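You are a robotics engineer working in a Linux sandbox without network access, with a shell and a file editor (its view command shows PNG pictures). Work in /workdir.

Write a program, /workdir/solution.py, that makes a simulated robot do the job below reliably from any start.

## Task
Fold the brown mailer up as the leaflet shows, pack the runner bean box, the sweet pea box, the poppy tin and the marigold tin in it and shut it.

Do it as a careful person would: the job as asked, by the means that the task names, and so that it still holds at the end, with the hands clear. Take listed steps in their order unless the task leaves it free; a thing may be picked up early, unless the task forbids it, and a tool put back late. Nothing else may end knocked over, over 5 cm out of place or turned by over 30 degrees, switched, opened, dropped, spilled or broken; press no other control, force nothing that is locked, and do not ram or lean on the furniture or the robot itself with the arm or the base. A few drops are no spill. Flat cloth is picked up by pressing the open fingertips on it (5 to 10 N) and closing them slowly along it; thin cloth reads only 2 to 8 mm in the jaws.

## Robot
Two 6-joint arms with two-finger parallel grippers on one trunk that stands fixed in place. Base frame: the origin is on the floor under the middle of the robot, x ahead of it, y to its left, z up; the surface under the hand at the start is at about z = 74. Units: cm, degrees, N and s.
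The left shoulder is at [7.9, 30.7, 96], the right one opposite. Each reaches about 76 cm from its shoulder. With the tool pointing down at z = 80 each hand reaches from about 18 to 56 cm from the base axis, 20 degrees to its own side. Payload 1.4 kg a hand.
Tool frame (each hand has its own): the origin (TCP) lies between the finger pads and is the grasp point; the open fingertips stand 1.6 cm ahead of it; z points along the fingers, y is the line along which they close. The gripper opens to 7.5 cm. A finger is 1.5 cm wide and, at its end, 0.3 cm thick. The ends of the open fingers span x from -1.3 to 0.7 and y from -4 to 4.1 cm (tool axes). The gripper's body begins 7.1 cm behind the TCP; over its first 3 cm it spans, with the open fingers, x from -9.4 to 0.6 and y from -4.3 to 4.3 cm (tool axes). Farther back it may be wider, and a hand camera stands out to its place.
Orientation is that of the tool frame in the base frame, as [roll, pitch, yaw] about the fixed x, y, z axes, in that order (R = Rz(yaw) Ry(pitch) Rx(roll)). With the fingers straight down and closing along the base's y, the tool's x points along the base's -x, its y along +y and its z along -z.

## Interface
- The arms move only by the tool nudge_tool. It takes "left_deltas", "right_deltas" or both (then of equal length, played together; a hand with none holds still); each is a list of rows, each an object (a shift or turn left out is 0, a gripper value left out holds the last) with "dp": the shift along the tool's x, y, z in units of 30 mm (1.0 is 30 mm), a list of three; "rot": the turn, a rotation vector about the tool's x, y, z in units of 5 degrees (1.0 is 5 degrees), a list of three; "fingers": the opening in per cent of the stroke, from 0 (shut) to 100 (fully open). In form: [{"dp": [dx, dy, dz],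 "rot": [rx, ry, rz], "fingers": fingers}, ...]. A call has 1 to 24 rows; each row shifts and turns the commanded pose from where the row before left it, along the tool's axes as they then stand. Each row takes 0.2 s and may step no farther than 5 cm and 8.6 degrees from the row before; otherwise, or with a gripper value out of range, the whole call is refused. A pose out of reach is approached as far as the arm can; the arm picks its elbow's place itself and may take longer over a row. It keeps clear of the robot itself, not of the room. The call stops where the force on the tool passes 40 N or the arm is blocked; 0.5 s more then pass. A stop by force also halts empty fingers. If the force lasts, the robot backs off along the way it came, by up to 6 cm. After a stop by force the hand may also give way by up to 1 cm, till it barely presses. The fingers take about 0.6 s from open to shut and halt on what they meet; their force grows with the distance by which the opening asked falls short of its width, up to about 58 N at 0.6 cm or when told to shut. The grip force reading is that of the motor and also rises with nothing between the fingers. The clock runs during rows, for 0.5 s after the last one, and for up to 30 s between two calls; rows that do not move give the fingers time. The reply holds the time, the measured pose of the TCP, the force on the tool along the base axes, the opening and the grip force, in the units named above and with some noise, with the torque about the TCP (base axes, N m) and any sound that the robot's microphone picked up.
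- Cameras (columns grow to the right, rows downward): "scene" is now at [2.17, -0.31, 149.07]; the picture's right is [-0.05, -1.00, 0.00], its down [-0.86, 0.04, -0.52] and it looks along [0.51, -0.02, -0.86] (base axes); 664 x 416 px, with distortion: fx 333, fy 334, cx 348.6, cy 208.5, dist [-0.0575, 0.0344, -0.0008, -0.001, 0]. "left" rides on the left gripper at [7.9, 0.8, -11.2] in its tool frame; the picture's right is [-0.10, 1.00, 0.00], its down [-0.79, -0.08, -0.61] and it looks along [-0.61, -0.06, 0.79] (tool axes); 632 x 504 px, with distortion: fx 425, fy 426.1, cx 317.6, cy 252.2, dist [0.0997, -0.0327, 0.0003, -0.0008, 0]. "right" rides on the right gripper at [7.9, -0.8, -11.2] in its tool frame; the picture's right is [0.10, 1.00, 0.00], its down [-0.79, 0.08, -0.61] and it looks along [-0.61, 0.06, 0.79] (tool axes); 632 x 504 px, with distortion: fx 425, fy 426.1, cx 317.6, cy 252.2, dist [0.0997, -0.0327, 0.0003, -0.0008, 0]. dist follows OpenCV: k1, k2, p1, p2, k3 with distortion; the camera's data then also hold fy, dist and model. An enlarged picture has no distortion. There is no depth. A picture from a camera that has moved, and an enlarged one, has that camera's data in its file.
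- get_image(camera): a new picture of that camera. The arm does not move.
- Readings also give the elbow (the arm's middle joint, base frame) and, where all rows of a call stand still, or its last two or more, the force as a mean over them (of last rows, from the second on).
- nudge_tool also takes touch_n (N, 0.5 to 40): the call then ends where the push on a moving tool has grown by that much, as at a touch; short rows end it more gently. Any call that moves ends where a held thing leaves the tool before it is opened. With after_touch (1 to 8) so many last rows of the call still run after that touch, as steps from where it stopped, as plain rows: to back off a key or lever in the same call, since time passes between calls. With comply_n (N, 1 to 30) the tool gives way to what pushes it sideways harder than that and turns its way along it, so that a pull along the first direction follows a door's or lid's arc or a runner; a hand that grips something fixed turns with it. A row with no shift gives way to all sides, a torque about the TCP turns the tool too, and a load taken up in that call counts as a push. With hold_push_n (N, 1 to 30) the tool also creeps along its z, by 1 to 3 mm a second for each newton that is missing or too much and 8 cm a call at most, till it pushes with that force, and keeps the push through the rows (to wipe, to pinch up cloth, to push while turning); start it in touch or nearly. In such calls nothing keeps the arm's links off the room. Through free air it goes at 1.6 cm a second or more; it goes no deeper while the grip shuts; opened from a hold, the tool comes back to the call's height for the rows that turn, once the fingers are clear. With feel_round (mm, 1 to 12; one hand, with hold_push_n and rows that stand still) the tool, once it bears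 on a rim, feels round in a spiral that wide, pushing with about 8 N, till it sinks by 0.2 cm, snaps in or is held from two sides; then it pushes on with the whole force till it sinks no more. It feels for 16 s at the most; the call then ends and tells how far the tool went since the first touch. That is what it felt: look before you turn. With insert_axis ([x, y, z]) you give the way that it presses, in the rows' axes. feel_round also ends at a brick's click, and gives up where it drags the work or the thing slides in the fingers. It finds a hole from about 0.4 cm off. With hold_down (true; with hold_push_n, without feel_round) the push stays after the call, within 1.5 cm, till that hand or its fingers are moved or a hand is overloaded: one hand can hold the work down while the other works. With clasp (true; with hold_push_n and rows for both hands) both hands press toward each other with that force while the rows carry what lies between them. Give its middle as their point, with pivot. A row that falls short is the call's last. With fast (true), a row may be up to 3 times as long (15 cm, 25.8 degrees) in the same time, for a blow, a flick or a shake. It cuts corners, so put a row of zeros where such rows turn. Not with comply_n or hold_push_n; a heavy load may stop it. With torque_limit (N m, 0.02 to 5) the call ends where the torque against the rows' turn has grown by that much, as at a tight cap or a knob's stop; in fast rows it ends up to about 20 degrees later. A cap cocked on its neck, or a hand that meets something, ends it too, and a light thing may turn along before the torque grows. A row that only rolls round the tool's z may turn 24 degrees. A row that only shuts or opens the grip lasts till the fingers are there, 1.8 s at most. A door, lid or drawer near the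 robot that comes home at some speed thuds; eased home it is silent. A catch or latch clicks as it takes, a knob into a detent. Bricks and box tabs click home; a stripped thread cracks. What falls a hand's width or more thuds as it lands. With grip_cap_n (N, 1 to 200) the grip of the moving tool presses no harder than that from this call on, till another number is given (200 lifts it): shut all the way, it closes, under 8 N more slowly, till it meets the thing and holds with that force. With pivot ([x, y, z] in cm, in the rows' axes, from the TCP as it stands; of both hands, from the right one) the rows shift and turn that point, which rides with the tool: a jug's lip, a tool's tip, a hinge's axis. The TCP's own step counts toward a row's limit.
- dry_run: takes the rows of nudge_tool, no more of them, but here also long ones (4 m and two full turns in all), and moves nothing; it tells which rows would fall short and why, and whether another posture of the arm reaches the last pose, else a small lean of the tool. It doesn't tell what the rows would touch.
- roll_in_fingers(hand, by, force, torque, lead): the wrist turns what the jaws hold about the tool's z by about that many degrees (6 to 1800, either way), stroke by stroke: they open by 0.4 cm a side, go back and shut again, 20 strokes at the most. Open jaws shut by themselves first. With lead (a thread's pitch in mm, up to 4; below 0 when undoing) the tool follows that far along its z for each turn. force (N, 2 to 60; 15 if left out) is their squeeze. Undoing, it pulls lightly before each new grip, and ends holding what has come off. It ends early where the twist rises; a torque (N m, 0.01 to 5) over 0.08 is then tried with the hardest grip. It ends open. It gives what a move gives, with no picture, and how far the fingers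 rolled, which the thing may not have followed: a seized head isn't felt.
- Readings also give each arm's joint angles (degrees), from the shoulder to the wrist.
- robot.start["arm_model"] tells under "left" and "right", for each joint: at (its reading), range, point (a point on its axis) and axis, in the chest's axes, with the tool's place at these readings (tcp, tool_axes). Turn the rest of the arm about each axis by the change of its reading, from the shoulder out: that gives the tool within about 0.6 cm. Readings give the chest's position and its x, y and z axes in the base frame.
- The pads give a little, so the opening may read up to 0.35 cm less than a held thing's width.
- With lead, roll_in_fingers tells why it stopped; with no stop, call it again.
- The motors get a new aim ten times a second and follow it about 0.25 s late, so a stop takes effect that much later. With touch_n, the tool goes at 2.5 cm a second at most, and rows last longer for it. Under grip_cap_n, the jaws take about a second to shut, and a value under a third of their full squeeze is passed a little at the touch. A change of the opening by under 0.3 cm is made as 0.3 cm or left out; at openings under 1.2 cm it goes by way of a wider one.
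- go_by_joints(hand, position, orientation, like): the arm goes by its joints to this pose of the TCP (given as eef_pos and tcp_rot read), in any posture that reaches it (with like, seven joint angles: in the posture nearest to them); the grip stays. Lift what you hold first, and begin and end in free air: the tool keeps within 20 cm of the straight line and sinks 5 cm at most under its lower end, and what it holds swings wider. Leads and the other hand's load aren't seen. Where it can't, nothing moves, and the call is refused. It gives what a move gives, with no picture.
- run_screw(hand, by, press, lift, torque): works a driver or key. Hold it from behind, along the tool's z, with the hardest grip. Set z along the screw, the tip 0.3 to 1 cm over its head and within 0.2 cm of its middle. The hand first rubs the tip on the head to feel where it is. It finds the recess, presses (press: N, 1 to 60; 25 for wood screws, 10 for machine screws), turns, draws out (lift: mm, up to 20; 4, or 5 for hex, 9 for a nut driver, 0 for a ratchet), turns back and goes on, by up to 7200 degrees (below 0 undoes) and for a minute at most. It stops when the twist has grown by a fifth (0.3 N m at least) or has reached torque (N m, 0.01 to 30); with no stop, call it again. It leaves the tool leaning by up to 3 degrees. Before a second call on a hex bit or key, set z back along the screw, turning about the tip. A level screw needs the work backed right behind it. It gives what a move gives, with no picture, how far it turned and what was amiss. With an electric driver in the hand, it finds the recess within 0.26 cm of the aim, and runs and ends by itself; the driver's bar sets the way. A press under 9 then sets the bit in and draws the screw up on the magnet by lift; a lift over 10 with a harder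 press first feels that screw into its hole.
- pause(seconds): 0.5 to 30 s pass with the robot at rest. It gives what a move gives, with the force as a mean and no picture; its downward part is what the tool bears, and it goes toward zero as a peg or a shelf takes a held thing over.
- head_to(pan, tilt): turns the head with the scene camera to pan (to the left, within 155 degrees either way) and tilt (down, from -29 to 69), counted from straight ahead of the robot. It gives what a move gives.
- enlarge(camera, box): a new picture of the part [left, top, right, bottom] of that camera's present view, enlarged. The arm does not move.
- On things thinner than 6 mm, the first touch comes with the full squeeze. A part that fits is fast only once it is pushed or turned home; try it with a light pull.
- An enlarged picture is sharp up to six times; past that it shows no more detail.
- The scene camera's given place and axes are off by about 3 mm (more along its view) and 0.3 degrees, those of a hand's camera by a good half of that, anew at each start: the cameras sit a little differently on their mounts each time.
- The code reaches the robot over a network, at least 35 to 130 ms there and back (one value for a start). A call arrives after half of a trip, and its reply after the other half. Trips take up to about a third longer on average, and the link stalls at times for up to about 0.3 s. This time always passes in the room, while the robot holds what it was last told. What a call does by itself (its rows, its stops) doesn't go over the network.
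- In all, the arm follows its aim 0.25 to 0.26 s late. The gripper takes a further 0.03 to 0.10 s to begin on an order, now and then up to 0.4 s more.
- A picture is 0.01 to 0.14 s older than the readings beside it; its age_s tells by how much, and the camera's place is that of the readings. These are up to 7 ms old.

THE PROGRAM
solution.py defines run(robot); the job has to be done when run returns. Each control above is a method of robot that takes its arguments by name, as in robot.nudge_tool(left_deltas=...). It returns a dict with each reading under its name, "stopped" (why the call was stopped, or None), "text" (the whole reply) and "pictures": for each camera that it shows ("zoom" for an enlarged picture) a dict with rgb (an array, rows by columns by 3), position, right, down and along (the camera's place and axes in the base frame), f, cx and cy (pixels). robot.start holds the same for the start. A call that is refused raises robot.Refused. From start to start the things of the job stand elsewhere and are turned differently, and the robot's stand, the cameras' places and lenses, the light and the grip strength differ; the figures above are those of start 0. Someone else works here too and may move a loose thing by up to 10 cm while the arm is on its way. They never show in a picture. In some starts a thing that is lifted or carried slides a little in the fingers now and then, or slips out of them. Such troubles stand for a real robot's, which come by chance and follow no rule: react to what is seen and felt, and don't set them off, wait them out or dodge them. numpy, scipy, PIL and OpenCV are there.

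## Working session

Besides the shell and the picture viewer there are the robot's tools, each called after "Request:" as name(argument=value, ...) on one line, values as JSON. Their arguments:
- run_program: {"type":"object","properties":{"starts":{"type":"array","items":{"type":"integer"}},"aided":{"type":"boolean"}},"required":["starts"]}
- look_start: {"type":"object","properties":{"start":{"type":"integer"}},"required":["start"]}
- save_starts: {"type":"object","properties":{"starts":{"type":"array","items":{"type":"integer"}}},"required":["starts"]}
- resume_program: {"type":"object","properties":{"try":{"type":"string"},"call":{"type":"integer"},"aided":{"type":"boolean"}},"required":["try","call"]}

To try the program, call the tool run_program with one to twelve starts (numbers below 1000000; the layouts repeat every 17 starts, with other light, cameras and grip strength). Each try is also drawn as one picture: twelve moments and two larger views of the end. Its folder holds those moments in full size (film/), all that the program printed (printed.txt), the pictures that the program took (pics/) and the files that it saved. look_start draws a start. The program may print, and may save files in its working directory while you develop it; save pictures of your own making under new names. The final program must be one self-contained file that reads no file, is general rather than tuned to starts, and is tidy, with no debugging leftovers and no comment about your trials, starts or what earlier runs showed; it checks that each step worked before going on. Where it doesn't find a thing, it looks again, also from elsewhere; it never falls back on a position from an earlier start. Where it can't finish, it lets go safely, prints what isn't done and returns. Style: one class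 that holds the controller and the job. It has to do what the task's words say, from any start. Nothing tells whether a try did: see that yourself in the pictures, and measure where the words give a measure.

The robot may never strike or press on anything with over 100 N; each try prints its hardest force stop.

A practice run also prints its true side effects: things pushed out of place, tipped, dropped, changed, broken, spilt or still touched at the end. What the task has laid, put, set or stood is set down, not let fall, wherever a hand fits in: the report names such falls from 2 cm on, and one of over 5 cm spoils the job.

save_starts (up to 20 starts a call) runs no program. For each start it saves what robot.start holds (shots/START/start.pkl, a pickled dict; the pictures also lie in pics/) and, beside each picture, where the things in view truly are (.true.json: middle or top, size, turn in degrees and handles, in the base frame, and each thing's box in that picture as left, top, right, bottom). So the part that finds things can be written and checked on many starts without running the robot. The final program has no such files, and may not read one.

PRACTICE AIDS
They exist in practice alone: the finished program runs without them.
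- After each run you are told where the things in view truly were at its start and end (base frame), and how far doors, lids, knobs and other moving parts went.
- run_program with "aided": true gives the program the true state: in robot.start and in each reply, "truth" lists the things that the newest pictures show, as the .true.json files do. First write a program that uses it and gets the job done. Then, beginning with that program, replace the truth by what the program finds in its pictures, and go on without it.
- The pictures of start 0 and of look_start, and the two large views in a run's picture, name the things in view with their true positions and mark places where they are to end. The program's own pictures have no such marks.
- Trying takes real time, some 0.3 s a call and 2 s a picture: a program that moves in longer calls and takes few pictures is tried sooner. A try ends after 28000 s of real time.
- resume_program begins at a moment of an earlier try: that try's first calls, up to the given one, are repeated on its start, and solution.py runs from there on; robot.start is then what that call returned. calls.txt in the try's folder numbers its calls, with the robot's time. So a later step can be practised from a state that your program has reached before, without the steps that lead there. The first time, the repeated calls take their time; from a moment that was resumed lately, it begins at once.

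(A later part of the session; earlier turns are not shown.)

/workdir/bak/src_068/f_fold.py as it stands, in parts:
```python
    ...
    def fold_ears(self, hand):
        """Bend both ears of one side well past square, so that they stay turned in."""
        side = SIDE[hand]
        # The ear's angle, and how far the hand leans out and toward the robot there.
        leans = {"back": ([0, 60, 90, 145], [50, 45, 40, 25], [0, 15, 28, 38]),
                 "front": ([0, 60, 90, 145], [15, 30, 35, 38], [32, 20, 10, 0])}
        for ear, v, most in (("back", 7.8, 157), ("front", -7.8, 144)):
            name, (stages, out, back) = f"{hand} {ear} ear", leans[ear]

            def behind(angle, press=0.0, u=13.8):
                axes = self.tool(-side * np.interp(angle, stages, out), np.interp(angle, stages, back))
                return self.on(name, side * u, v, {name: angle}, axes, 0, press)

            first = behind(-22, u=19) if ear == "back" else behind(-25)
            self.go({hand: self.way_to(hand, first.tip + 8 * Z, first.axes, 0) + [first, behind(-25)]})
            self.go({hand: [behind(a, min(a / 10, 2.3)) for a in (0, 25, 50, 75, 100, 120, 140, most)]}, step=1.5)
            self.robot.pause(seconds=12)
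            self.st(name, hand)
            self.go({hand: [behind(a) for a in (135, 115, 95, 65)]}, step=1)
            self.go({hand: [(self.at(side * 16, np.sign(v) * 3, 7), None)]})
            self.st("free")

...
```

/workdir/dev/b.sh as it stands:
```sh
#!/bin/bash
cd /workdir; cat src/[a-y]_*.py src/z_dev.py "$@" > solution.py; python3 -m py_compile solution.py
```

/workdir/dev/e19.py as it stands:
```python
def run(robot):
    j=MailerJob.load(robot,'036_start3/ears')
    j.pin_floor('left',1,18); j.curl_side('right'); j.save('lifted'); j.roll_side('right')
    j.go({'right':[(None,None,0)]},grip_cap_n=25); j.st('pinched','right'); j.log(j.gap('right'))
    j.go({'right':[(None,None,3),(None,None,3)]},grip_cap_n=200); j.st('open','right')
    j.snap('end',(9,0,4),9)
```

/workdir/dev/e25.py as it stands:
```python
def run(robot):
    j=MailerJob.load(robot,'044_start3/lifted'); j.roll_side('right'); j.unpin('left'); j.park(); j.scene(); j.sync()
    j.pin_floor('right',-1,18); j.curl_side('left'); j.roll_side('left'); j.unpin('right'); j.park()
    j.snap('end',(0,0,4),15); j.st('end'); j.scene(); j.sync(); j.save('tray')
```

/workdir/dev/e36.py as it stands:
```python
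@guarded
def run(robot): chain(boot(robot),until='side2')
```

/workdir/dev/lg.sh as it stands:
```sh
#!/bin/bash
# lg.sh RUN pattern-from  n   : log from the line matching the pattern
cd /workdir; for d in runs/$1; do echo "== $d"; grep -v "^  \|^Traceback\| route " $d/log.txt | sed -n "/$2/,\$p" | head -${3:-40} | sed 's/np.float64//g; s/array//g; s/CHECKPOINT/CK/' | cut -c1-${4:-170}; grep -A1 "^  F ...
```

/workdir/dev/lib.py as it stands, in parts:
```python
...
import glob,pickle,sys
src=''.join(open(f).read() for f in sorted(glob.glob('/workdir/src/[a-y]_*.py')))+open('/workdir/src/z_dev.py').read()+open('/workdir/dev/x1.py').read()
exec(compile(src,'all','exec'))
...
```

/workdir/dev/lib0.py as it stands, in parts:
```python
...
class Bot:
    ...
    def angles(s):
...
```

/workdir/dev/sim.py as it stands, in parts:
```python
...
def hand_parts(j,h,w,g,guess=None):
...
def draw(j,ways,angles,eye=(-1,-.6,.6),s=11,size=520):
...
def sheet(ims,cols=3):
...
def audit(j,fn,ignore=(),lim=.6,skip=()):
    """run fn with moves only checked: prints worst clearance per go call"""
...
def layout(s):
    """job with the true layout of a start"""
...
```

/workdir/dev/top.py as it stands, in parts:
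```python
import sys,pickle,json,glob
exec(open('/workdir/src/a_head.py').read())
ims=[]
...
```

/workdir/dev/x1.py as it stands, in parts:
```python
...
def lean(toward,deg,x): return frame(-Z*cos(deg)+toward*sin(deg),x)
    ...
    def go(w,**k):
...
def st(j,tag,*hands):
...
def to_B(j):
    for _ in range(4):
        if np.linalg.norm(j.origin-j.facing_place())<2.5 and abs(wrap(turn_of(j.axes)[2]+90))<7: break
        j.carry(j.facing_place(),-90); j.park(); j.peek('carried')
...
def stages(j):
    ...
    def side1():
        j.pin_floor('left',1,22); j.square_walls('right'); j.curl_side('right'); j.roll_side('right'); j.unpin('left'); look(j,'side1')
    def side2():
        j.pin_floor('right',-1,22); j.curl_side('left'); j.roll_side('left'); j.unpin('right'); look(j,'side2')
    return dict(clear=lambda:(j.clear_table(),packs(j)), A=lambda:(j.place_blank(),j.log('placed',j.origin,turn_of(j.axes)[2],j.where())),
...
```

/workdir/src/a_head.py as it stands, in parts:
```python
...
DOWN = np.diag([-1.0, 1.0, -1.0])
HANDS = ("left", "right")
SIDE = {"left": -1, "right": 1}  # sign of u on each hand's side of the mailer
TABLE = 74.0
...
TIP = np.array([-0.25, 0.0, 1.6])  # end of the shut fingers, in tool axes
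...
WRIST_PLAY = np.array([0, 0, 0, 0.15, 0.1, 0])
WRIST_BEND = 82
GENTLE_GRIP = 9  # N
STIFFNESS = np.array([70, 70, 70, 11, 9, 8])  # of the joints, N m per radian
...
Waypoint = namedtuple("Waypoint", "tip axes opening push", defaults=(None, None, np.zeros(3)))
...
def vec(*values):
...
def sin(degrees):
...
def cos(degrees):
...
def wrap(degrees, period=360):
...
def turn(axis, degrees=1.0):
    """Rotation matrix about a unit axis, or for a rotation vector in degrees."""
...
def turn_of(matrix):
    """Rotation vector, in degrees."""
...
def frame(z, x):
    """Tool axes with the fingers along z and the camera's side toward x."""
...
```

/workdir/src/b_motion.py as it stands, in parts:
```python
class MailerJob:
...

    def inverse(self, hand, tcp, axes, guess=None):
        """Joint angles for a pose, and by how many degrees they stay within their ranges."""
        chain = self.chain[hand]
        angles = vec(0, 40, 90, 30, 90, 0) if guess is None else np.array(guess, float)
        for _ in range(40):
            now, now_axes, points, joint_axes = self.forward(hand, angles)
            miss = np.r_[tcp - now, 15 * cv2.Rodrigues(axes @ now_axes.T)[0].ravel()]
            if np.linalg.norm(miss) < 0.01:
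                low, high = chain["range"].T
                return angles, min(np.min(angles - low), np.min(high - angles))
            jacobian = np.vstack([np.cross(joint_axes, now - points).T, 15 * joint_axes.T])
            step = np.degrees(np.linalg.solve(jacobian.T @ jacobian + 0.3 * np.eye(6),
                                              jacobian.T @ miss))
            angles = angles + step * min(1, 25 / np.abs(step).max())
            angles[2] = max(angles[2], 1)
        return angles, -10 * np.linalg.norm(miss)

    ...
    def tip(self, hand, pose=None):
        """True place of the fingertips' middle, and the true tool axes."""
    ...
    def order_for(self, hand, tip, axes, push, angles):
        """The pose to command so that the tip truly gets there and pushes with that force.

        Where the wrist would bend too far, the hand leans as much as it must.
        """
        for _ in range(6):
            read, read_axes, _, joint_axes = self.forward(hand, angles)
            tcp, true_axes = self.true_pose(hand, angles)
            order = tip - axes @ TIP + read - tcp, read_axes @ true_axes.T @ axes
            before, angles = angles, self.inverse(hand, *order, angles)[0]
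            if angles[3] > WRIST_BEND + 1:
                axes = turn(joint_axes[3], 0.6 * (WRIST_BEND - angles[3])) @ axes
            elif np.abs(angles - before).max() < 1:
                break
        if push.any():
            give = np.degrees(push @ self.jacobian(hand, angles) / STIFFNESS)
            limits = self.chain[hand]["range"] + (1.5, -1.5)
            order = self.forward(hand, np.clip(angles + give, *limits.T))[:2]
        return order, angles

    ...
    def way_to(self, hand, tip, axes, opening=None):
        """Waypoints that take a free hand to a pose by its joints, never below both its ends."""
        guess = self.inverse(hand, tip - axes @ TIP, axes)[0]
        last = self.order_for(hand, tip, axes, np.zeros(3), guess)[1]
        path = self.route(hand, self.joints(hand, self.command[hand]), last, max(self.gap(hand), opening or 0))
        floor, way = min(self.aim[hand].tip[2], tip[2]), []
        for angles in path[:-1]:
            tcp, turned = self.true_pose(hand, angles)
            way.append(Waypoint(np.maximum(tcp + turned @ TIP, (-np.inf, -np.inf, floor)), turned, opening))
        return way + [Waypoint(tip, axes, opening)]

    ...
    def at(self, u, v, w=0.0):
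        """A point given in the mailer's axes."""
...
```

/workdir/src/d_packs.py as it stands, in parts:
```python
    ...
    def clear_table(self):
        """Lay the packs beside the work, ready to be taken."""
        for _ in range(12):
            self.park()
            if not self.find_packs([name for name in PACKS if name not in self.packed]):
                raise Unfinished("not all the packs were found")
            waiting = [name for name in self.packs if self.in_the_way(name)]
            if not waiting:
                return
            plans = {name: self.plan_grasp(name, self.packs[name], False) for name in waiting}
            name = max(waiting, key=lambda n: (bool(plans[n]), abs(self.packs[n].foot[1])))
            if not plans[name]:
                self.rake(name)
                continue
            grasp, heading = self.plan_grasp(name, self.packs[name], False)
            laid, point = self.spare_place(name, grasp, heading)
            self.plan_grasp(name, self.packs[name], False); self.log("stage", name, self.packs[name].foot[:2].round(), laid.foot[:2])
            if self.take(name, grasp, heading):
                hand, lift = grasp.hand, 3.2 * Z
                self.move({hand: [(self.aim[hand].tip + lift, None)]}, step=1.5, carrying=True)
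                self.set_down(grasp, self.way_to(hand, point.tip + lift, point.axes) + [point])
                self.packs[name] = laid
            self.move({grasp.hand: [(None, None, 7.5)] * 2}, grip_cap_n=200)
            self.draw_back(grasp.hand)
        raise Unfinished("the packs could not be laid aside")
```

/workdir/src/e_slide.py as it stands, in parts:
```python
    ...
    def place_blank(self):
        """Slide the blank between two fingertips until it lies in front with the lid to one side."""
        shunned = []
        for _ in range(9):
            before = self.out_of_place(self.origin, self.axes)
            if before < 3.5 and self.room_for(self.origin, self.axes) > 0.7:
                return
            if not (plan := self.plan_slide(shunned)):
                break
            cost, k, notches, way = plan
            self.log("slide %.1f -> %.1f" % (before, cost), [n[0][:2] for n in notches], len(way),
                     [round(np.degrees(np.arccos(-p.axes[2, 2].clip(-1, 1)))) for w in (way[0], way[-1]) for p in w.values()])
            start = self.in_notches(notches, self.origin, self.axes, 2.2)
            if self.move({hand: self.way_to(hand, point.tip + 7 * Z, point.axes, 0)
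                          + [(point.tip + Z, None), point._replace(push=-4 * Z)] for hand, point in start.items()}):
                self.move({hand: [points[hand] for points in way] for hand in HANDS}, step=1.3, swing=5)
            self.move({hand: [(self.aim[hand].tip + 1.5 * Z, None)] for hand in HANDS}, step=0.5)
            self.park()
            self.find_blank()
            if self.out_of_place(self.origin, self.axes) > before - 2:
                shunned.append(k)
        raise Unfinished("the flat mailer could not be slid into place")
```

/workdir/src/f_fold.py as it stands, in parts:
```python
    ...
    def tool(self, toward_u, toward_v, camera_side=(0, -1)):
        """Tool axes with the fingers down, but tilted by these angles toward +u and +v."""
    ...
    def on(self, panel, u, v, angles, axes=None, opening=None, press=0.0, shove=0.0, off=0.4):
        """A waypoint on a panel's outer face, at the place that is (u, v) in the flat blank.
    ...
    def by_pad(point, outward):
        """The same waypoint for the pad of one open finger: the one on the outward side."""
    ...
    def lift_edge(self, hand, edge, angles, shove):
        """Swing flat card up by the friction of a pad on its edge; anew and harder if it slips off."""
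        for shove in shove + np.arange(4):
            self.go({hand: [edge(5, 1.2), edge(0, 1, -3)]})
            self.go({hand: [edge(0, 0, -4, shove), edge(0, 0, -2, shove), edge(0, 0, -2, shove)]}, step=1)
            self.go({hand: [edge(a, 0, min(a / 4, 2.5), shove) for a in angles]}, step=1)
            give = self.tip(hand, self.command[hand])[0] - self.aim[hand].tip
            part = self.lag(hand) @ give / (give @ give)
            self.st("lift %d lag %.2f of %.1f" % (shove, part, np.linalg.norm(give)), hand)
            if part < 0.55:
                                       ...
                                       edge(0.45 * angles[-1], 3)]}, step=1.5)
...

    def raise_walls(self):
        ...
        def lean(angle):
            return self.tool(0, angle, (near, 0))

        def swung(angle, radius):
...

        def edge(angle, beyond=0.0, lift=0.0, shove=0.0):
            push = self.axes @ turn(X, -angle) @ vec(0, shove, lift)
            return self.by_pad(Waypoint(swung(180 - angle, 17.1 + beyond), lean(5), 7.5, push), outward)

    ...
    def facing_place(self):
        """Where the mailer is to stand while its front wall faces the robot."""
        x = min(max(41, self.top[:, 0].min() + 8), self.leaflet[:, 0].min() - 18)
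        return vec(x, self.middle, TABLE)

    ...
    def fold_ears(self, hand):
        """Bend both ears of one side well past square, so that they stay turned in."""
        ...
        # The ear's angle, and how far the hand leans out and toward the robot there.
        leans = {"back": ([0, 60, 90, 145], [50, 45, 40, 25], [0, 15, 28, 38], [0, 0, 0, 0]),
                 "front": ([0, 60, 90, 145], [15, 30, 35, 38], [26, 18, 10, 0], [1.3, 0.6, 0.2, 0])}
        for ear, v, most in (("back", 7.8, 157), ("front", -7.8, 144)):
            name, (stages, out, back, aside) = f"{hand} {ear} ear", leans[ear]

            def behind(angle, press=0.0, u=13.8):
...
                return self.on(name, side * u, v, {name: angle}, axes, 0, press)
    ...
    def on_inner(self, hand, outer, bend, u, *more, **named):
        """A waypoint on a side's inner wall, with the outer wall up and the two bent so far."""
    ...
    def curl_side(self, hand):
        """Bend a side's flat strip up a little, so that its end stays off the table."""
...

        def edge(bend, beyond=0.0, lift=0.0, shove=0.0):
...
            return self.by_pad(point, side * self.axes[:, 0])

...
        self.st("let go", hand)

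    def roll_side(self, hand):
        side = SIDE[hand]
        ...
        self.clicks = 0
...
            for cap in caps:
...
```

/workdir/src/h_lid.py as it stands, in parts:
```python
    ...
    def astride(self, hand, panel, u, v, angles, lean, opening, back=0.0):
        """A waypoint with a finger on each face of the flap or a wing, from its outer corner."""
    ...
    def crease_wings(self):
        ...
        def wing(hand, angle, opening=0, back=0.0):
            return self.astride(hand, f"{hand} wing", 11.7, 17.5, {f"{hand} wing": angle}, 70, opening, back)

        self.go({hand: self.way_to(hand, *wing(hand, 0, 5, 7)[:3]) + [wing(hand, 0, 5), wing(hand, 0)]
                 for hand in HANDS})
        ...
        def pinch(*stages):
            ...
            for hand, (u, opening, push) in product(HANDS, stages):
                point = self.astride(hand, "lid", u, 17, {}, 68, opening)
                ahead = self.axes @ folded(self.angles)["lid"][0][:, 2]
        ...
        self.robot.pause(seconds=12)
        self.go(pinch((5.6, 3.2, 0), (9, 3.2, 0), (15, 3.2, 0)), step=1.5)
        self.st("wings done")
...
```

Request:
resume_program(try="069_start15", call=193, aided=true)

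```text
start 15: the program ran to its end; ended at 523 s after 84 calls; force stops 0; side effects: none; picture: runs/072_start15/film.png
truly, at the start (base frame, cm): brown mailer middle [40.2, 15.1, 74.1], turned 88.0 degrees; runner bean box middle [34.6, 54.4, 75.0], turned -53.0 degrees; brown mailer inside top [39.8, 15.2, 74.3], turned 88.0 degrees; sweet pea box middle [27.8, 43.8, 74.9], turned 92.0 degrees; poppy tin middle [30.3, -23.5, 74.8], turned -115.0 degrees; marigold tin middle [57.7, -15.3, 74.8], turned 98.0 degrees; brown mailer right inner wall middle [40.8, 34.6, 74.1], turned to 0.0 degrees (shut 90.0, open 0.0); brown mailer left back ear middle [31.5, 3.2, 74.1], turned to 0.0 degrees (shut 90.0, open 0.0); brown mailer right wall top middle [40.7, 31.4, 74.1], turned to 0.0 degrees (shut 90.0, open 0.0); brown mailer left lid wing middle [22.9, 4.6, 74.1], turned to 0.0 degrees (shut 90.0, open 0.0); brown mailer right back ear middle [32.2, 27.6, 74.1], turned to 0.0 degrees (shut 90.0, open 0.0); brown mailer right outer wall middle [40.6, 28.1, 74.1], turned to -0.0 degrees (shut 90.0, open 0.0); brown mailer left inner wall middle [39.7, -4.3, 74.1], turned to 0.0 degrees (shut 90.0, open 0.0); brown mailer left wall top middle [39.8, -1.1, 74.1], turned to 0.0 degrees (shut 90.0, open 0.0); brown mailer left outer wall middle [39.9, 2.2, 74.1], turned to -0.0 degrees (shut 90.0, open 0.0); brown mailer right lid wing middle [23.5, 26.7, 74.1], turned to 0.0 degrees (shut 90.0, open 0.0)
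truly, at the end (base frame, cm): brown mailer middle [41.2, 2.9, 74.1], turned -94.0 degrees; runner bean box middle [34.6, 54.4, 75.0], turned -53.0 degrees; brown mailer inside top [41.6, 2.9, 74.3], turned -94.0 degrees; sweet pea box middle [27.8, 43.8, 74.9], turned 92.0 degrees; poppy tin middle [37.4, -42.9, 74.8], turned 158.0 degrees; marigold tin middle [51.8, -43.3, 74.8], turned 73.0 degrees; brown mailer left lid wing middle [47.6, 13.6, 85.5], turned to 1.2 degrees (shut 90.0, open 0.0); brown mailer left wall top middle [41.8, 12.7, 80.0], turned to 80.6 degrees (shut 90.0, open 0.0); brown mailer left outer wall middle [41.8, 13.0, 77.1], turned to 89.6 degrees (shut 90.0, open 0.0); brown mailer left inner wall middle [41.8, 12.3, 77.2], turned to 98.6 degrees (shut 90.0, open 0.0); brown mailer right lid wing middle [46.1, -8.5, 85.5], turned to 1.4 degrees (shut 90.0, open 0.0); brown mailer right wall top middle [40.6, -6.8, 80.0], turned to 80.6 degrees (shut 90.0, open 0.0)
truly, parts that move: brown mailer right inner wall turns from 90 (shut) to 0 (open) degrees: 0 at the start, -0.5 to 108.8 on the way, 98.6 at the end; brown mailer left back ear turns from 90 (shut) to 0 (open) degrees: 0 at the start, -17.3 to 160.1 on the way, 89.5 at the end; brown mailer right wall top turns from 90 (shut) to 0 (open) degrees: 0 at the start, 0 to 94 on the way, 80.6 at the end; brown mailer left lid wing turns from 90 (shut) to 0 (open) degrees: 0 at the start, 0 to 1.2 on the way, 1.2 at the end; brown mailer right back ear turns from 90 (shut) to 0 (open) degrees: 0 at the start, -6 to 155.5 on the way, 89.5 at the end; brown mailer right outer wall turns from 90 (shut) to 0 (open) degrees: -0 at the start, -0 to 90.8 on the way, 89.6 at the end; brown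 mailer left inner wall turns from 90 (shut) to 0 (open) degrees: 0 at the start, -1.8 to 111.1 on the way, 98.6 at the end; brown mailer left wall top turns from 90 (shut) to 0 (open) degrees: 0 at the start, 0 to 98.6 on the way, 80.6 at the end
```

```bash
cd /workdir && dev/lg.sh '072*' "lift" 70 150
```

```text
== runs/072_start15
[411/205] lift 7 lag -0.13 of 3.3 {riw:12 lbe:96 rwt:23 rbe:93 row:15 rlw:3 rfe:97 bw:84 fw:85 lfe:99} r(17.2 -0.6 6.5) F(8 1 -4) box 0.0 0.1 0.1/0
[412/206] let go {lbe:96 rwt:6 rbe:93 rlw:3 rfe:97 bw:83 fw:85 lfe:99} r(22.0 -0.0 4.8) F(-2 5 -2) box 0.0 0.1 0.1/0
[421/209] up {riw:9 lbe:96 rwt:22 rbe:94 row:91 rfe:97 bw:83 fw:85 lfe:99} r(11.7 -0.4 7.1) F(4 -4 1) box -0.2 0.2 0.1/0
[423/210] over {riw:34 lbe:96 rwt:88 rbe:94 row:90 rfe:96 bw:84 fw:85 lfe:99} r(9.8 -0.3 3.6) F(-0 -0 2) box -0.2 0.2 0.1/0
[424/211] gap 4.6 {riw:38 lbe:96 rwt:94 rbe:93 row:90 rfe:90 bw:85 fw:85 lfe:99} r(7.6 -0.3 2.9) F(6 -4 3) box -0.2 0.2 0.1/0
[426/212] gap 3.2 {riw:63 lbe:96 rwt:92 rbe:90 row:90 rfe:90 bw:85 fw:85 lfe:99} r(8.3 -0.2 1.4) F(2 2 4) box -0.2 0.2 0.1/0
[427/213] !! ['stopped in row 2 (right hand): the held thing left the tool; the commanded pose is now the measured one']
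[429/214] gap 2.3 {riw:85 lbe:96 rwt:82 rbe:89 row:89 rfe:89 bw:85 fw:85 lfe:99} r(8.8 -0.4 0.8) F(-0 2 2) box -0.1 0.2 0.1/0
[431/215] cap 8 gap 1.95 grip 4 o89.2 t77.2 i92.1 f85 b85 (9.0 -0.3 0.8) Fz -2 
[432/216]   down 9 gap 1.95 grip 4 o89.1 t77.3 i92.2 f85 b85 (9.0 -0.4 0.7) Fz 6 
[433/217]   down 14 gap 1.98 grip 5 o89.0 t77.4 i92.3 f85 b85 (9.0 -0.5 0.3) Fz 8 
[434/218]   down 19 gap 1.95 grip 5 o89.0 t77.3 i92.3 f85 b85 (9.1 -0.7 0.2) Fz 15 
[437/219] regrip gap 1.82 grip 3 o89.1 t75.1 i95.8 f85 b85 (9.1 -0.4 0.8) Fz -5 
[438/220] cap 14 gap 1.15 grip 8 o90.1 t69.1 i108.3 f85 b85 (9.3 -0.3 0.8) Fz -3 
[439/221]   down 9 gap 0.90 grip 11 o89.9 t71.3 i108.8 f85 b85 (9.5 -0.5 0.6) Fz 6 
[440/222]   down 14 gap 0.90 grip 10 o89.8 t73.8 i106.4 f85 b85 (9.5 -0.6 0.5) Fz 11 
[441/223] !! ['heard: click, click']
[441/223]   down 19 gap 0.93 grip 10 o89.7 t80.9 i99.5 f85 b85 (9.6 -0.8 0.2) Fz 16 CLICKCLICK
[445/225] rolled {riw:99 lbe:96 rwt:81 rbe:90 row:90 rfe:90 bw:88 fw:88 lfe:99} box -0.1 0.2 0.1/0
[453/234] PEEK side1 41.3 4.0/-87 ri:99 lbe:96 rt:81 rbe:90 ro:90 rfe:90 back:88 front:88 lfe:99 stale 10 
[453/234] CK side1 072_start15 call 234
[469/240] lift 7 lag 0.13 of 3.1 {riw:99 rwt:81 row:90 lwt:6 rfe:90 bw:89 fw:88 lfe:99} l(-16.4 -0.8 6.8) F(-5 1 -4) box 0.3 0.5 0.1/-4
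[471/241] let go {riw:99 rwt:81 rbe:90 row:90 lwt:6 rfe:90 bw:89 fw:88 lfe:99} l(-21.8 -0.1 4.9) F(0 1 -1) box 0.3 0.5 0.1/-4
[478/244] up {riw:99 lbe:96 rwt:81 rbe:90 row:90 liw:8 lwt:22 low:91 rfe:90 bw:89 fw:88 lfe:99} l(-11.4 -0.5 7.1) F(-2 0 1) box 0.8 0.7 0.1/-5
[480/245] over {riw:99 lbe:96 row:90 liw:24 lwt:96 low:91 rfe:90 bw:89 fw:89 lfe:98} l(-9.7 -0.4 4.0) F(-1 -1 5) box 0.8 0.7 0.1/-5
[482/246] gap 4.6 {riw:99 lbe:96 row:90 liw:31 lwt:98 low:90 rfe:90 bw:89 fw:89 lfe:95} l(-7.1 -0.1 3.1) F(-1 -3 2) box 0.8 0.7 0.1/-5
[483/247] gap 3.2 {riw:99 lbe:93 row:90 liw:56 lwt:99 low:90 rfe:90 bw:89 fw:89 lfe:93} l(-7.9 -0.2 1.6) F(-1 1 3) box 0.8 0.7 0.1/-5
[485/248] !! ['stopped in row 2 (left hand): the held thing left the tool; the commanded pose is now the measured one']
[487/249] gap 2.3 {riw:99 lbe:91 row:90 liw:80 lwt:86 low:89 rfe:90 bw:89 fw:89 lfe:91} l(-8.3 -0.1 1.6) F(-2 -1 9) box 0.9 0.8 0.1/-5
[488/250] cap 8 gap 2.08 grip 8 o88.9 t84.2 i81.9 f89 b89 (-8.4 -0.0 1.7) Fz 1 
[489/251]   down 9 gap 2.08 grip 7 o88.9 t84.1 i81.9 f89 b89 (-8.5 -0.1 1.6) Fz 10 
[490/252]   down 14 gap 2.08 grip 7 o88.9 t84.1 i82.0 f89 b89 (-8.5 -0.3 1.5) Fz 12 
[491/253]   down 19 gap 2.14 grip 8 o88.9 t84.0 i82.2 f89 b89 (-8.5 -0.4 1.1) Fz 16 
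[494/254] regrip gap 1.79 grip 8 o89.1 t76.5 i93.6 f89 b89 (-8.5 -0.1 1.6) Fz -3 
[495/255] cap 14 gap 1.66 grip 10 o89.1 t75.1 i95.9 f89 b89 (-8.5 -0.1 1.5) Fz 1 
[497/256]   down 9 gap 1.57 grip 11 o89.2 t73.4 i98.6 f89 b89 (-8.6 -0.2 1.4) Fz 9 
[499/257]   down 14 gap 1.47 grip 12 o89.4 t72.0 i101.3 f89 b89 (-8.7 -0.3 1.3) Fz 14 
[500/258]   down 19 gap 1.47 grip 10 o89.4 t71.9 i101.5 f89 b89 (-8.8 -0.4 1.2) Fz 18 
[502/259] regrip gap 1.54 grip 9 o89.4 t73.1 i99.0 f89 b89 (-8.6 0.0 1.9) Fz 0 
[504/260] cap 200 gap 0.86 grip 53 o90.0 t69.0 i111.1 f89 b89 (-8.8 0.0 1.9) Fz 0 
[505/261] cap 4 gap 0.96 grip 6 o90.0 t69.0 i111.0 f89 b89 (-8.8 0.0 1.9) Fz -0 
[506/262] cap 10 gap 0.96 grip 6 o90.0 t69.0 i111.0 f89 b89 (-8.8 0.0 1.9) Fz 2 
[507/263]   down 9 gap 0.99 grip 8 o89.8 t76.8 i103.5 f89 b89 (-8.9 -0.1 1.7) Fz 9 
[508/264] !! ['heard: click, click']
[508/264]   down 14 gap 0.99 grip 8 o89.7 t80.4 i99.9 f89 b89 (-8.9 -0.2 1.4) Fz 13 CLICKCLICK
[511/266] rolled {riw:99 lbe:90 rwt:81 row:90 liw:99 lwt:81 low:90 rfe:90 bw:89 fw:89 lfe:90} box 0.9 0.9 0.1/-4
[520/275] PEEK side2 41.2 2.9/-94 ri:99 lbe:90 rt:81 rbe:90 ro:90 li:99 lt:81 lo:90 rfe:90 back:89 front:89 lfe:90 stale 8 
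[520/275] CK side2 072_start15 call 275
```

```bash
cd /workdir
python3 - <<'E'
p='src/f_fold.py'; s=open(p).read()
a=s.index("        def edge(angle, beyond=0.0, lift=0.0, shove=0.0):\n            point = self.on(f\"{hand} inner\""); b=s.index("    def roll_side")
s=s[:a]+'''        def edge(bend, beyond=0.0, lift=0.0, shove=0.0):
            point = self.on_inner(hand, 0, bend, 22.1 + beyond, self.tool(-12 * side, 3), 2.8, lift, shove, off=0.14)
            return self.by_pad(point, side * self.axes[:, 0])

        self.go({hand: self.way_to(hand, *edge(50, 4)[:3])})
        self.lift_edge(hand, edge, (5, 12, 25, 40, 54, 66), 8)
        self.st("let go", hand)

'''+s[b:]
s=s.replace("min(a / 4, shove / 5), shove)","min(a / 4, 2.5), shove)")
s=s.replace("for caps in ((8,), (14,), (200, 4, 10), (200, 10), (3, 6), (20,)):","for caps in ((200, 4, 10), (200, 3, 14), (200, 6, 8), (200, 10)):")
s=s.replace("axes = self.tool(-side * np.interp(angle, stages, out), np.interp(angle, stages, back))","axes = self.tool(-side * np.interp(angle, stages, out), np.interp(angle, stages, back),\n                                 (side * np.interp(angle, stages, aside), -1))")
s=s.replace("name, (stages, out, back) =","name, (stages, out, back, aside) =").replace("[0, 15, 28, 38]),","[0, 15, 28, 38], [0, 0, 0, 0]),").replace("[32, 20, 10, 0])}","[26, 18, 10, 0], [1.3, 0.6, 0.2, 0])}")
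open(p,'w').write(s)
p='dev/x1.py'; s=open(p).read()
s=s.replace("'left',1,18","'left',1,22").replace("'right',-1,18","'right',-1,22")
open(p,'w').write(s)
E
dev/b.sh dev/x1.py dev/e36.py
cat > /tmp/t.py <<'E'
exec(open('/workdir/dev/sim.py').read())
def mk(x,y,yaw,ang):
    j=layout(6); j.packs={}; j.origin=vec(x,y,TABLE); j.axes=turn(Z,yaw); j.angles=dict(ang); print(x,y,yaw)
    j.lag=lambda h: np.zeros(3); j.tip=lambda h,p=None: (j.aim[h].tip+1e-3,j.aim[h].axes)
    for h in HANDS: j.aim[h]=Waypoint(vec(26,-46*SIDE[h],96),DOWN,0)
    def way_to(h,tip,axes,opening=None):
        j.aim[h]=Waypoint(tip,axes,opening or 0); return [j.aim[h]]
    j.way_to=way_to
    return j
if __name__=='__main__':
  for x,y,yaw in ((37.5,3,-90),(39,-4,-96),(44,-4,-84)):
    for h in HANDS:
        j=mk(x,y,yaw,{'front':82,'back':78}); audit(j,lambda:j.fold_ears(h),ignore=('ear',),skip=('ear',))
        j=mk(x,y,yaw,{'front':88,'back':83,**{f'{a} {b} ear':94 for a in HANDS for b in ('front','back')}}); audit(j,lambda:j.curl_side(h),ignore=('inner',))
E
python3 /tmp/t.py 2>&1 | cut -c1-200
```

```text
37.5 3 -90
  > self.go({hand: [behind(a, min(a / 10, 2.3)) f | l finger/lw 0.6@6/10
  > self.go({hand: self.way_to(hand, first.tip +  | l cam/plate 0.9@2/6
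37.5 3 -90
37.5 3 -90
  > self.go({hand: [behind(a, min(a / 10, 2.3)) f | r finger/rw 0.6@6/10
  > self.go({hand: self.way_to(hand, first.tip +  | r cam/plate 0.9@2/6
37.5 3 -90
39 -4 -96
39 -4 -96
39 -4 -96
  > self.go({hand: [behind(a, min(a / 10, 2.3)) f | r finger/rw 0.6@6/10
  > self.go({hand: self.way_to(hand, first.tip +  | r cam/plate 0.0@2/6
39 -4 -96
44 -4 -84
44 -4 -84
44 -4 -84
  > self.go({hand: self.way_to(hand, first.tip +  | r elbow 13.7@7/7, r margin -30.1@5/7
  > self.go({hand: [behind(a, min(a / 10, 2.3)) f | r margin -592.7@4/10, r elbow 1.0@1/10, r cam/table -1.8@2/10
  > self.go({hand: [behind(a, min(a / 10, 2.3)) f | r finger/front -0.8@14/14
44 -4 -84
```

```bash
cd /workdir && sed -i 's/\[26, 18, 10, 0\], \[1.3, 0.6, 0.2, 0\]/[22, 16, 10, 0], [2.4, 0.9, 0.3, 0]/; s/x = min(max(41, self.top\[:, 0\].min() + 8), self.leaflet\[:, 0\].min() - 18)/x = min(max(40.3, self.top[:, 0].min() + 8), self.leaflet[:, 0].min() - 17.5)/' src/f_fold.py && sed -i 's/(44,-4,-84)/(42.3,-4,-85),(42.3,6,-85)/' /tmp/t.py && dev/b.sh dev/x1.py dev/e36.py && python3 /tmp/t.py 2>&1 | cut -c1-200 | uniq; grep -h "carried" runs/069*/log.txt | cut -c1-70
```

```text
37.5 3 -90
  > self.go({hand: [behind(a, min(a / 10, 2.3)) f | l finger/lw 0.6@6/10
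37.5 3 -90
  > self.go({hand: [behind(a, min(a / 10, 2.3)) f | r finger/rw 0.6@6/10
37.5 3 -90
39 -4 -96
  > self.go({hand: [behind(a, min(a / 10, 2.3)) f | r finger/rw 0.6@6/10
  > self.go({hand: self.way_to(hand, first.tip +  | r cam/plate 2.6@2/6
39 -4 -96
42.3 -4 -85
  > self.go({hand: self.way_to(hand, first.tip +  | r margin -847.3@3/7, r cam/table -8.8@3/7, r elbow 1.0@7/7, r finger/ri -2.4@3/7, r finger/table -10.0@5/7, r body/ri -0.0@3/7, r body/table -14.5@5
  > self.go({hand: [behind(a, min(a / 10, 2.3)) f | r margin -1199.2@10/10, r finger/ro -3.1@4/10, r finger/rt -1.9@3/10, r cam/table -16.1@10/10, r fore/table -17.8@5/10, r body/ri -3.1@6/10, r body/
  > self.go({hand: [behind(a) for a in (135, 115, | r finger/rt -2.4@3/5
  > self.go({hand: self.way_to(hand, first.tip +  | r body/plate 0.2@1/6, r wrist/plate 0.0@1/6, r fore/plate 0.0@1/6
  > self.go({hand: [behind(a, min(a / 10, 2.3)) f | r finger/front -3.1@15/16
42.3 -4 -85
42.3 6 -85
  > self.go({hand: [behind(a, min(a / 10, 2.3)) f | l finger/lw 0.6@6/10
42.3 6 -85
  > self.go({hand: self.way_to(hand, first.tip +  | r elbow 27.0@1/7
42.3 6 -85
[312/173] PEEK carried 42.9 -2.8/-114 back:80 front:82 stale 9 
[330/184] PEEK carried 41.0 -3.5/-90 back:80 front:82 stale 7 
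[263/156] PEEK carried 34.1 8.2/-153 back:5 front:25 stale 8 tilt 5
    j.carry(j.facing_place(),-90); j.park(); j.peek('carried')
[246/145] PEEK carried 40.6 2.7/-67 lbe:-6 rbe:-6 back:82 front:85 sta
[264/156] PEEK carried 41.3 3.7/-89 lbe:-6 rbe:-6 back:82 front:84 sta
[281/155] PEEK carried 38.9 -8.1/-38 back:6 front:26 stale 9 tilt 6
    j.carry(j.facing_place(),-90); j.park(); j.peek('carried')
[332/201] PEEK carried 41.0 0.8/-68 lfe:-6 lbe:-6 back:82 rbe:-6 front
[350/212] PEEK carried 41.4 1.1/-90 lfe:-6 lbe:-6 back:81 rbe:-6 front
[318/173] PEEK carried 40.8 -0.3/-110 lfe:-8 front:86 rfe:-8 lbe:-4 ba
[336/184] PEEK carried 41.2 -1.3/-90 lfe:-8 front:85 rfe:-8 lbe:-4 bac
[281/166] PEEK carried 37.4 2.7/-143 back:6 front:26 stale 10 tilt 5
    j.carry(j.facing_place(),-90); j.park(); j.peek('carried')
```

```bash
cd /workdir && python3 - <<'E'
p='src/b_motion.py'; s=open(p).read()
s=s.replace("jacobian.T @ jacobian + 0.3 * np.eye(6),","jacobian.T @ jacobian + (0.3 + miss @ miss) * np.eye(6),")
s=s.replace('''        Where the wrist would bend too far, the hand leans as much as it must.''','''        Where the wrist would bend or the elbow stretch too far, the hand leans as much as it must.''')
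s=s.replace('''        for _ in range(6):
            read, read_axes''','''        for _ in range(12):
            read, read_axes''')
s=s.replace('''            if angles[3] > WRIST_BEND + 1:
                axes = turn(joint_axes[3], 0.6 * (WRIST_BEND - angles[3])) @ axes
''','''            lean = max(0.6 * (angles[3] - WRIST_BEND), 0.12 * (ELBOW_BEND - angles[2]))
            if lean > 0.4:
                axes = turn(joint_axes[3], -lean) @ axes
''')
open(p,'w').write(s)
p='src/a_head.py'; s=open(p).read()
s=s.replace("WRIST_BEND = 82\n","WRIST_BEND, ELBOW_BEND = 82, 38  # the most and the least that is asked of them\n")
open(p,'w').write(s)
p='src/f_fold.py'; s=open(p).read()
s=s.replace('''            return self.tool(0, angle, (near, 0))
''','''            return frame(vec(0, -near * sin(angle), -cos(angle)), -X)
''').replace("17.1 + beyond), lean(5), 7.5, push)","17.1 + beyond), self.tool(0, 5, (near, 0)), 7.5, push)")
open(p,'w').write(s)
p='src/e_slide.py'; s=open(p).read()
s=s.replace('''        for _ in range(9):
            before''','''        for slides in range(9):
            before''').replace("if before < 3.5 and","if before < 3.5 + 0.35 * slides and")
open(p,'w').write(s)
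p='dev/x1.py'; s=open(p).read()
s=s.replace("j.facing_place())<2.5 and abs(wrap(turn_of(j.axes)[2]+90))<7","j.facing_place())<2 and abs(wrap(turn_of(j.axes)[2]+90))<6")
open(p,'w').write(s)
E
dev/b.sh dev/x1.py dev/e36.py; cat > /tmp/t2.py <<'E'
__name__='x'; exec(open('/tmp/t.py').read())
for x,y,yaw in ((33,-2,15),(33,8,195),(33,-2,-15),(48.5,-9,-15),(47,-8,18),(43,10,162)):
    j=mk(x,y,yaw,{}); audit(j,j.raise_walls,ignore=('',))
for x,y,yaw in ((42.3,-4,-85),):
    for h in HANDS:
        j=mk(x,y,yaw,{'front':82,'back':78}); audit(j,lambda:j.fold_ears(h),ignore=('ear',),skip=('ear',))
T={'front':89,'back':89,**{f'{a} {b}':c for a in HANDS for b,c in (('front ear',90),('back ear',90),('outer',90),('top',81),('inner',99))}}
for x,y,yaw in ((38.5,3,-90),(42,-4,-85),(42,6,-95)):
    j=mk(x,y,yaw,{**T,'lid':0,'flap':0}); audit(j,j.crease_flap,ignore=('',),skip=('flap',))
    j=mk(x,y,yaw,{**T,'lid':0,'flap':50}); audit(j,j.crease_wings,ignore=('',),skip=('wing',))
    j=mk(x,y,yaw,{**T,'lid':0,'flap':50,'left wing':96,'right wing':96}); audit(j,j.tuck,ignore=('',),skip=('wing','lid','flap'))
E
python3 /tmp/t2.py 2>&1 | cut -c1-200 | uniq
```

```text
33 -2 15
  > self.go({rear: [(self.at(u, 0.3, 0.5), None), | l cam/plate 2.0@18/21
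33 8 195
33 -2 -15
48.5 -9 -15
  > self.go({rear: [(self.at(u, 0.3, 0.5), None), | l elbow 37.5@21/21
47 -8 18
43 10 162
42.3 -4 -85
  > self.go({hand: self.way_to(hand, first.tip +  | r margin -90.4@1/7, r elbow 1.0@1/7, r finger/ri 0.4@1/7, r body/ri -2.8@1/7, r body/table -5.0@1/7, r cam/table -1.3@7/7, r wrist/table -11.6@1/7, 
  > self.go({hand: [behind(a, min(a / 10, 2.3)) f | r margin -139.5@9/10, r cam/table -7.7@10/10, r wrist/ri -2.7@10/10, r finger/front -0.0@8/10, r body/front -1.7@9/10, r fore/ri -2.8@10/10, r body/
  > self.go({hand: self.way_to(hand, first.tip +  | r margin -259.4@1/6, r body/plate 2.0@2/6, r wrist/plate 0.9@3/6, r fore/table -11.9@6/6, r fore/plate 0.1@5/6
  > self.go({hand: [behind(a, min(a / 10, 2.3)) f | r finger/front -1.7@16/16
38.5 3 -90
  > self.go({"right": [flap(-a / 8, a) for a in r | r margin 4.4@18/18
38.5 3 -90
  > self.go({hand: self.way_to(hand, *wing(hand,  | l margin 0.1@1/4
  > self.go({hand: [wing(hand, angle) for angle i | hands 1.5@16/16
38.5 3 -90
  > self.go({"right": self.way_to("right", stop(u | r body/back 0.5@8/8, r body/rbe 0.6@8/8, r body/ro 0.5@8/8
42 -4 -85
  > self.go({"right": [flap(-a / 8, a) for a in r | hands 1.9@13/18, r margin 2.5@18/18
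42 -4 -85
  > self.go({hand: self.way_to(hand, *wing(hand,  | r margin -11.8@1/4
42 -4 -85
  > self.go({"right": self.way_to("right", stop(u | r elbow 37.6@4/8, r body/back 0.5@8/8, r body/rbe 0.5@8/8, r body/ro 0.5@8/8
42 6 -95
  > self.go({hand: self.way_to(hand, *wing(hand,  | l margin -18.9@1/4
  > self.go({hand: [wing(hand, angle) for angle i | hands 1.9@16/16
42 6 -95
  > self.go({"right": self.way_to("right", stop(u | r body/back 0.5@8/8, r body/rbe 0.6@8/8, r body/ro 0.5@8/8
```

```bash
cd /workdir && cat > /tmp/t3.py <<'E'
__name__='x'; exec(open('/tmp/t.py').read())
j=mk(42.3,-4,-85,{'front':82,'back':78}); h='right'; side=1; name='right back ear'
w=j.on(name,19,7.8,{name:-22},j.tool(-50,0),0)
for dz in (8,0):
    q,m=j.inverse(h,w.tip+dz*Z-w.axes@TIP,w.axes); print(w.tip.round(1),q.round(),m)
    print(j.order_for(h,w.tip+dz*Z,w.axes,np.zeros(3),q)[1].round())
T={'front':89,'back':89,'lid':0,'flap':50}
for x,y,yaw in ((38.5,3,-90),(42,6,-95)):
  j=mk(x,y,yaw,T)
  for lean in (70,60):
    for a,back in ((0,7),(0,0),(30,0),(60,0),(90,0),(120,0)):
        w=j.astride('left','left wing',11.7,17.5,{'left wing':a},lean,0,back); q,m=j.inverse('left',w.tip-w.axes@TIP,w.axes); print(lean,a,back,q.round(),round(m),end=' | ' if a in (0,30,90) else '\n')
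E
python3 /tmp/t3.py 2>&1 | cut -c1-260
```

```text
42.3 -4 -85
[ 53.7 -21.2  75.4] [ -5.  87.   6.  97.  41. -14.] -9.780397714416623
[  -2.  127.    1.   63.  -47. -206.]
[ 53.7 -21.2  75.4] [ -5.  95.   7.  88.  41. -14.] -7.469515462061199
[ -7. 101.   1.  89.  29. -51.]
38.5 3 -90
70 0 7 [ -10.   42.   87.   78.   23. -118.] 0 | 70 0 0 [ -1.  36. 100.  46.  20. -92.] 18 | 70 30 0 [  4.  16. 144. -36.  39. -27.] 31 | 70 60 0 [ 21.  10. 159. -58.  82.  -3.] 16
70 90 0 [ 42.  13. 151. -47. 129.  18.] 24 | 70 120 0 [ 50.  26. 119.  12. 157.  65.] 21
60 0 7 [  -7.   34.   90.   69.   31. -103.] 15 | 60 0 0 [  2.  32. 100.  44.  30. -85.] 28 | 60 30 0 [  7.  12. 137. -14.  46. -33.] 38 | 60 60 0 [ 22.   4. 150. -33.  83.  -4.] 25
60 90 0 [ 39.   8. 143. -23. 123.  23.] 32 | 60 120 0 [ 47.  23. 115.  22. 147.  66.] 31
42 6 -95
70 0 7 [ -12.   64.   48.  107.   26. -131.] -19 | 70 0 0 [  -4.   55.   68.   80.   22. -114.] 4 | 70 30 0 [ -2.  24. 128. -18.  30. -39.] 28 | 70 60 0 [ 10.  16. 149. -52.  67.  -9.] 26
70 90 0 [ 30.  16. 149. -52. 113.   9.] 26 | 70 120 0 [ 42.  24. 127. -17. 149.  40.] 29
60 0 7 [  -9.   53.   57.   93.   33. -116.] -5 | 60 0 0 [  -1.   48.   73.   70.   31. -102.] 16 | 60 30 0 [  1.  22. 121.   1.  39. -46.] 37 | 60 60 0 [ 12.  11. 141. -29.  70. -12.] 34
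60 90 0 [ 28.  11. 141. -29. 110.  12.] 34 | 60 120 0 [ 39.  22. 120.   2. 141.  46.] 37
```

```bash
cd /workdir && python3 - <<'E'
p='src/b_motion.py'; s=open(p).read()
a=s.index("            before, angles = angles, self.inverse(hand, *order"); b=s.index("        if push.any():")
s=s[:a]+'''            before, solved = angles, self.inverse(hand, *order, angles)[0]
            if solved[2] > ELBOW_BEND / 2:
                angles = solved
            lean = max(0.6 * (solved[3] - WRIST_BEND), 0.12 * (ELBOW_BEND - solved[2]))
            if lean > 0.4:
                axes = turn(joint_axes[3], -min(lean, 4)) @ axes
            elif np.abs(angles - before).max() < 1:
                break
'''+s[b:]
s=s.replace('''        guess = self.inverse(hand, tip - axes @ TIP, axes)[0]
        last = self.order_for(hand, tip, axes, np.zeros(3), guess)[1]
''','''        last = self.order_for(hand, tip, axes, np.zeros(3), EASY_POSTURE)[1]
''').replace("vec(0, 40, 90, 30, 90, 0) if guess is None else np.array(guess, float)","EASY_POSTURE if guess is None else guess")
s=s.replace("def inverse(self, hand, tcp, axes, guess=None):","def inverse(self, hand, tcp, axes, guess=None):")
s=s.replace("for _ in range(12):\n            read,","for _ in range(15):\n            read,")
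open(p,'w').write(s)
p='src/a_head.py'; s=open(p).read()
s=s.replace("GENTLE_GRIP =","EASY_POSTURE = np.array([0.0, 40, 90, 30, 90, 0])\nGENTLE_GRIP =")
open(p,'w').write(s)
p='src/h_lid.py'; s=open(p).read()
s=s.replace("angle}, 70, opening, back)","angle}, 60, opening, back)").replace("*wing(hand, 0, 5, 7)[:3]","*wing(hand, 0, 5, 4.5)[:3]")
open(p,'w').write(s)
E
dev/b.sh dev/x1.py dev/e36.py; sed -i 's/^for x,y,yaw in ((33,-2,15).*/for x,y,yaw in ():/' /tmp/t2.py; python3 /tmp/t2.py 2>&1 | cut -c1-200 | uniq
```

```text
42.3 -4 -85
  > self.go({hand: self.way_to(hand, first.tip +  | r elbow 38.4@3/7
  > self.go({hand: [behind(a, min(a / 10, 2.3)) f | r finger/rw 0.6@6/10
38.5 3 -90
  > self.go({"right": [flap(-a / 8, a) for a in r | r margin 4.4@18/18
38.5 3 -90
  > self.go({hand: [wing(hand, angle) for angle i | hands 1.6@16/16
38.5 3 -90
  > self.go({"right": self.way_to("right", stop(u | r body/back 0.5@8/8, r body/rbe 0.6@8/8, r body/ro 0.5@8/8
42 -4 -85
  > self.go({"right": [flap(-a / 8, a) for a in r | hands 1.9@13/18, r margin 2.5@18/18
42 -4 -85
  > self.go(pinch((17, 4.1, 0), (12, 4.1, 0))) | r margin -2.9@8/10
42 -4 -85
  > self.go({"right": self.way_to("right", stop(u | r elbow 37.6@4/8, r body/back 0.5@8/8, r body/rbe 0.5@8/8, r body/ro 0.5@8/8
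42 6 -95
  > self.go({hand: [wing(hand, angle) for angle i | hands 1.8@16/16
  > self.go(pinch((17, 4.1, 0), (12, 4.1, 0))) | l margin -7.9@8/10
42 6 -95
  > self.go({"right": self.way_to("right", stop(u | r body/back 0.5@8/8, r body/rbe 0.6@8/8, r body/ro 0.5@8/8
```

```bash
cd /workdir && sed -i 's/self.astride(hand, "lid", u, 17, {}, 68, opening)/self.astride(hand, "lid", u, 17, {}, 63, opening)/; s/pinch((17, 4.1, 0), (12, 4.1, 0))/pinch((14.5, 4.1, 0), (12, 4.1, 0))/; s/(9, 3.2, 0), (15, 3.2, 0))/(9, 3.2, 0), (13, 3.2, 0))/' src/h_lid.py && dev/b.sh dev/x1.py dev/e36.py; cat > /tmp/t3.py <<'E'
__name__='x'; exec(open('/tmp/t.py').read())
T={'front':89,'back':89,**{f'{a} {b}':c for a in HANDS for b,c in (('front ear',90),('back ear',90),('outer',90),('top',81),('inner',99))},'lid':0,'flap':50}
def near(j,W):
    P={h:hand_parts(j,h,(w[0],w[1]),w[2] or 0)[0] for h,w in W.items()}
    return sorted((round(cKDTree(a).query(b)[0].min(),1),k,l) for k,a in P['left'].items() for l,b in P['right'].items())[:2]
ims=[]
for x,y,yaw in ((38.5,3,-90),(42,-4,-85)):
    j=mk(x,y,yaw,T); wing=lambda h,a:j.astride(h,f'{h} wing',11.7,17.5,{f'{h} wing':a},60,0)
    for a,b in ((120,0),(62,120),(50,120)):
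        W={'left':wing('left',a),'right':wing('right',b)}; print(a,b,near(j,W))
    if x<40: ims.append(draw(j,W,{**T,'left wing':a,'right wing':b},eye=(-.5,-.1,1),s=8))
    for a in (64,80,96):
        W={'left':(j.at(-9.75,-1,3),j.tool(0,25),.9),'right':j.astride('right','flap',2.5,24.3,{'lid':-a/8,'flap':a},38,0)}; print(a,near(j,W))
ims.append(draw(j,W,{**T,'flap':96,'lid':-12},eye=(-1,0,.3),s=8)); sheet(ims,2)
E
python3 /tmp/t3.py 2>&1 | cut -c1-260
```

```text
38.5 3 -90
120 0 [(np.float64(8.8), 'wrist', 'body'), (np.float64(9.0), 'wrist', 'finger')]
62 120 [(np.float64(1.4), 'body', 'wrist'), (np.float64(3.5), 'finger', 'wrist')]
50 120 [(np.float64(3.0), 'body', 'wrist'), (np.float64(4.7), 'finger', 'wrist')]
64 [(np.float64(3.0), 'wrist', 'finger'), (np.float64(5.0), 'wrist', 'body')]
80 [(np.float64(4.0), 'wrist', 'finger'), (np.float64(5.2), 'wrist', 'body')]
96 [(np.float64(4.9), 'wrist', 'finger'), (np.float64(5.7), 'body', 'finger')]
42 -4 -85
120 0 [(np.float64(9.0), 'wrist', 'finger'), (np.float64(9.1), 'wrist', 'body')]
62 120 [(np.float64(3.4), 'body', 'wrist'), (np.float64(4.7), 'wrist', 'wrist')]
50 120 [(np.float64(4.6), 'body', 'wrist'), (np.float64(6.5), 'finger', 'wrist')]
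64 [(np.float64(2.0), 'wrist', 'finger'), (np.float64(3.6), 'wrist', 'body')]
80 [(np.float64(2.3), 'wrist', 'finger'), (np.float64(3.8), 'wrist', 'body')]
96 [(np.float64(3.6), 'wrist', 'finger'), (np.float64(4.7), 'wrist', 'body')]
```

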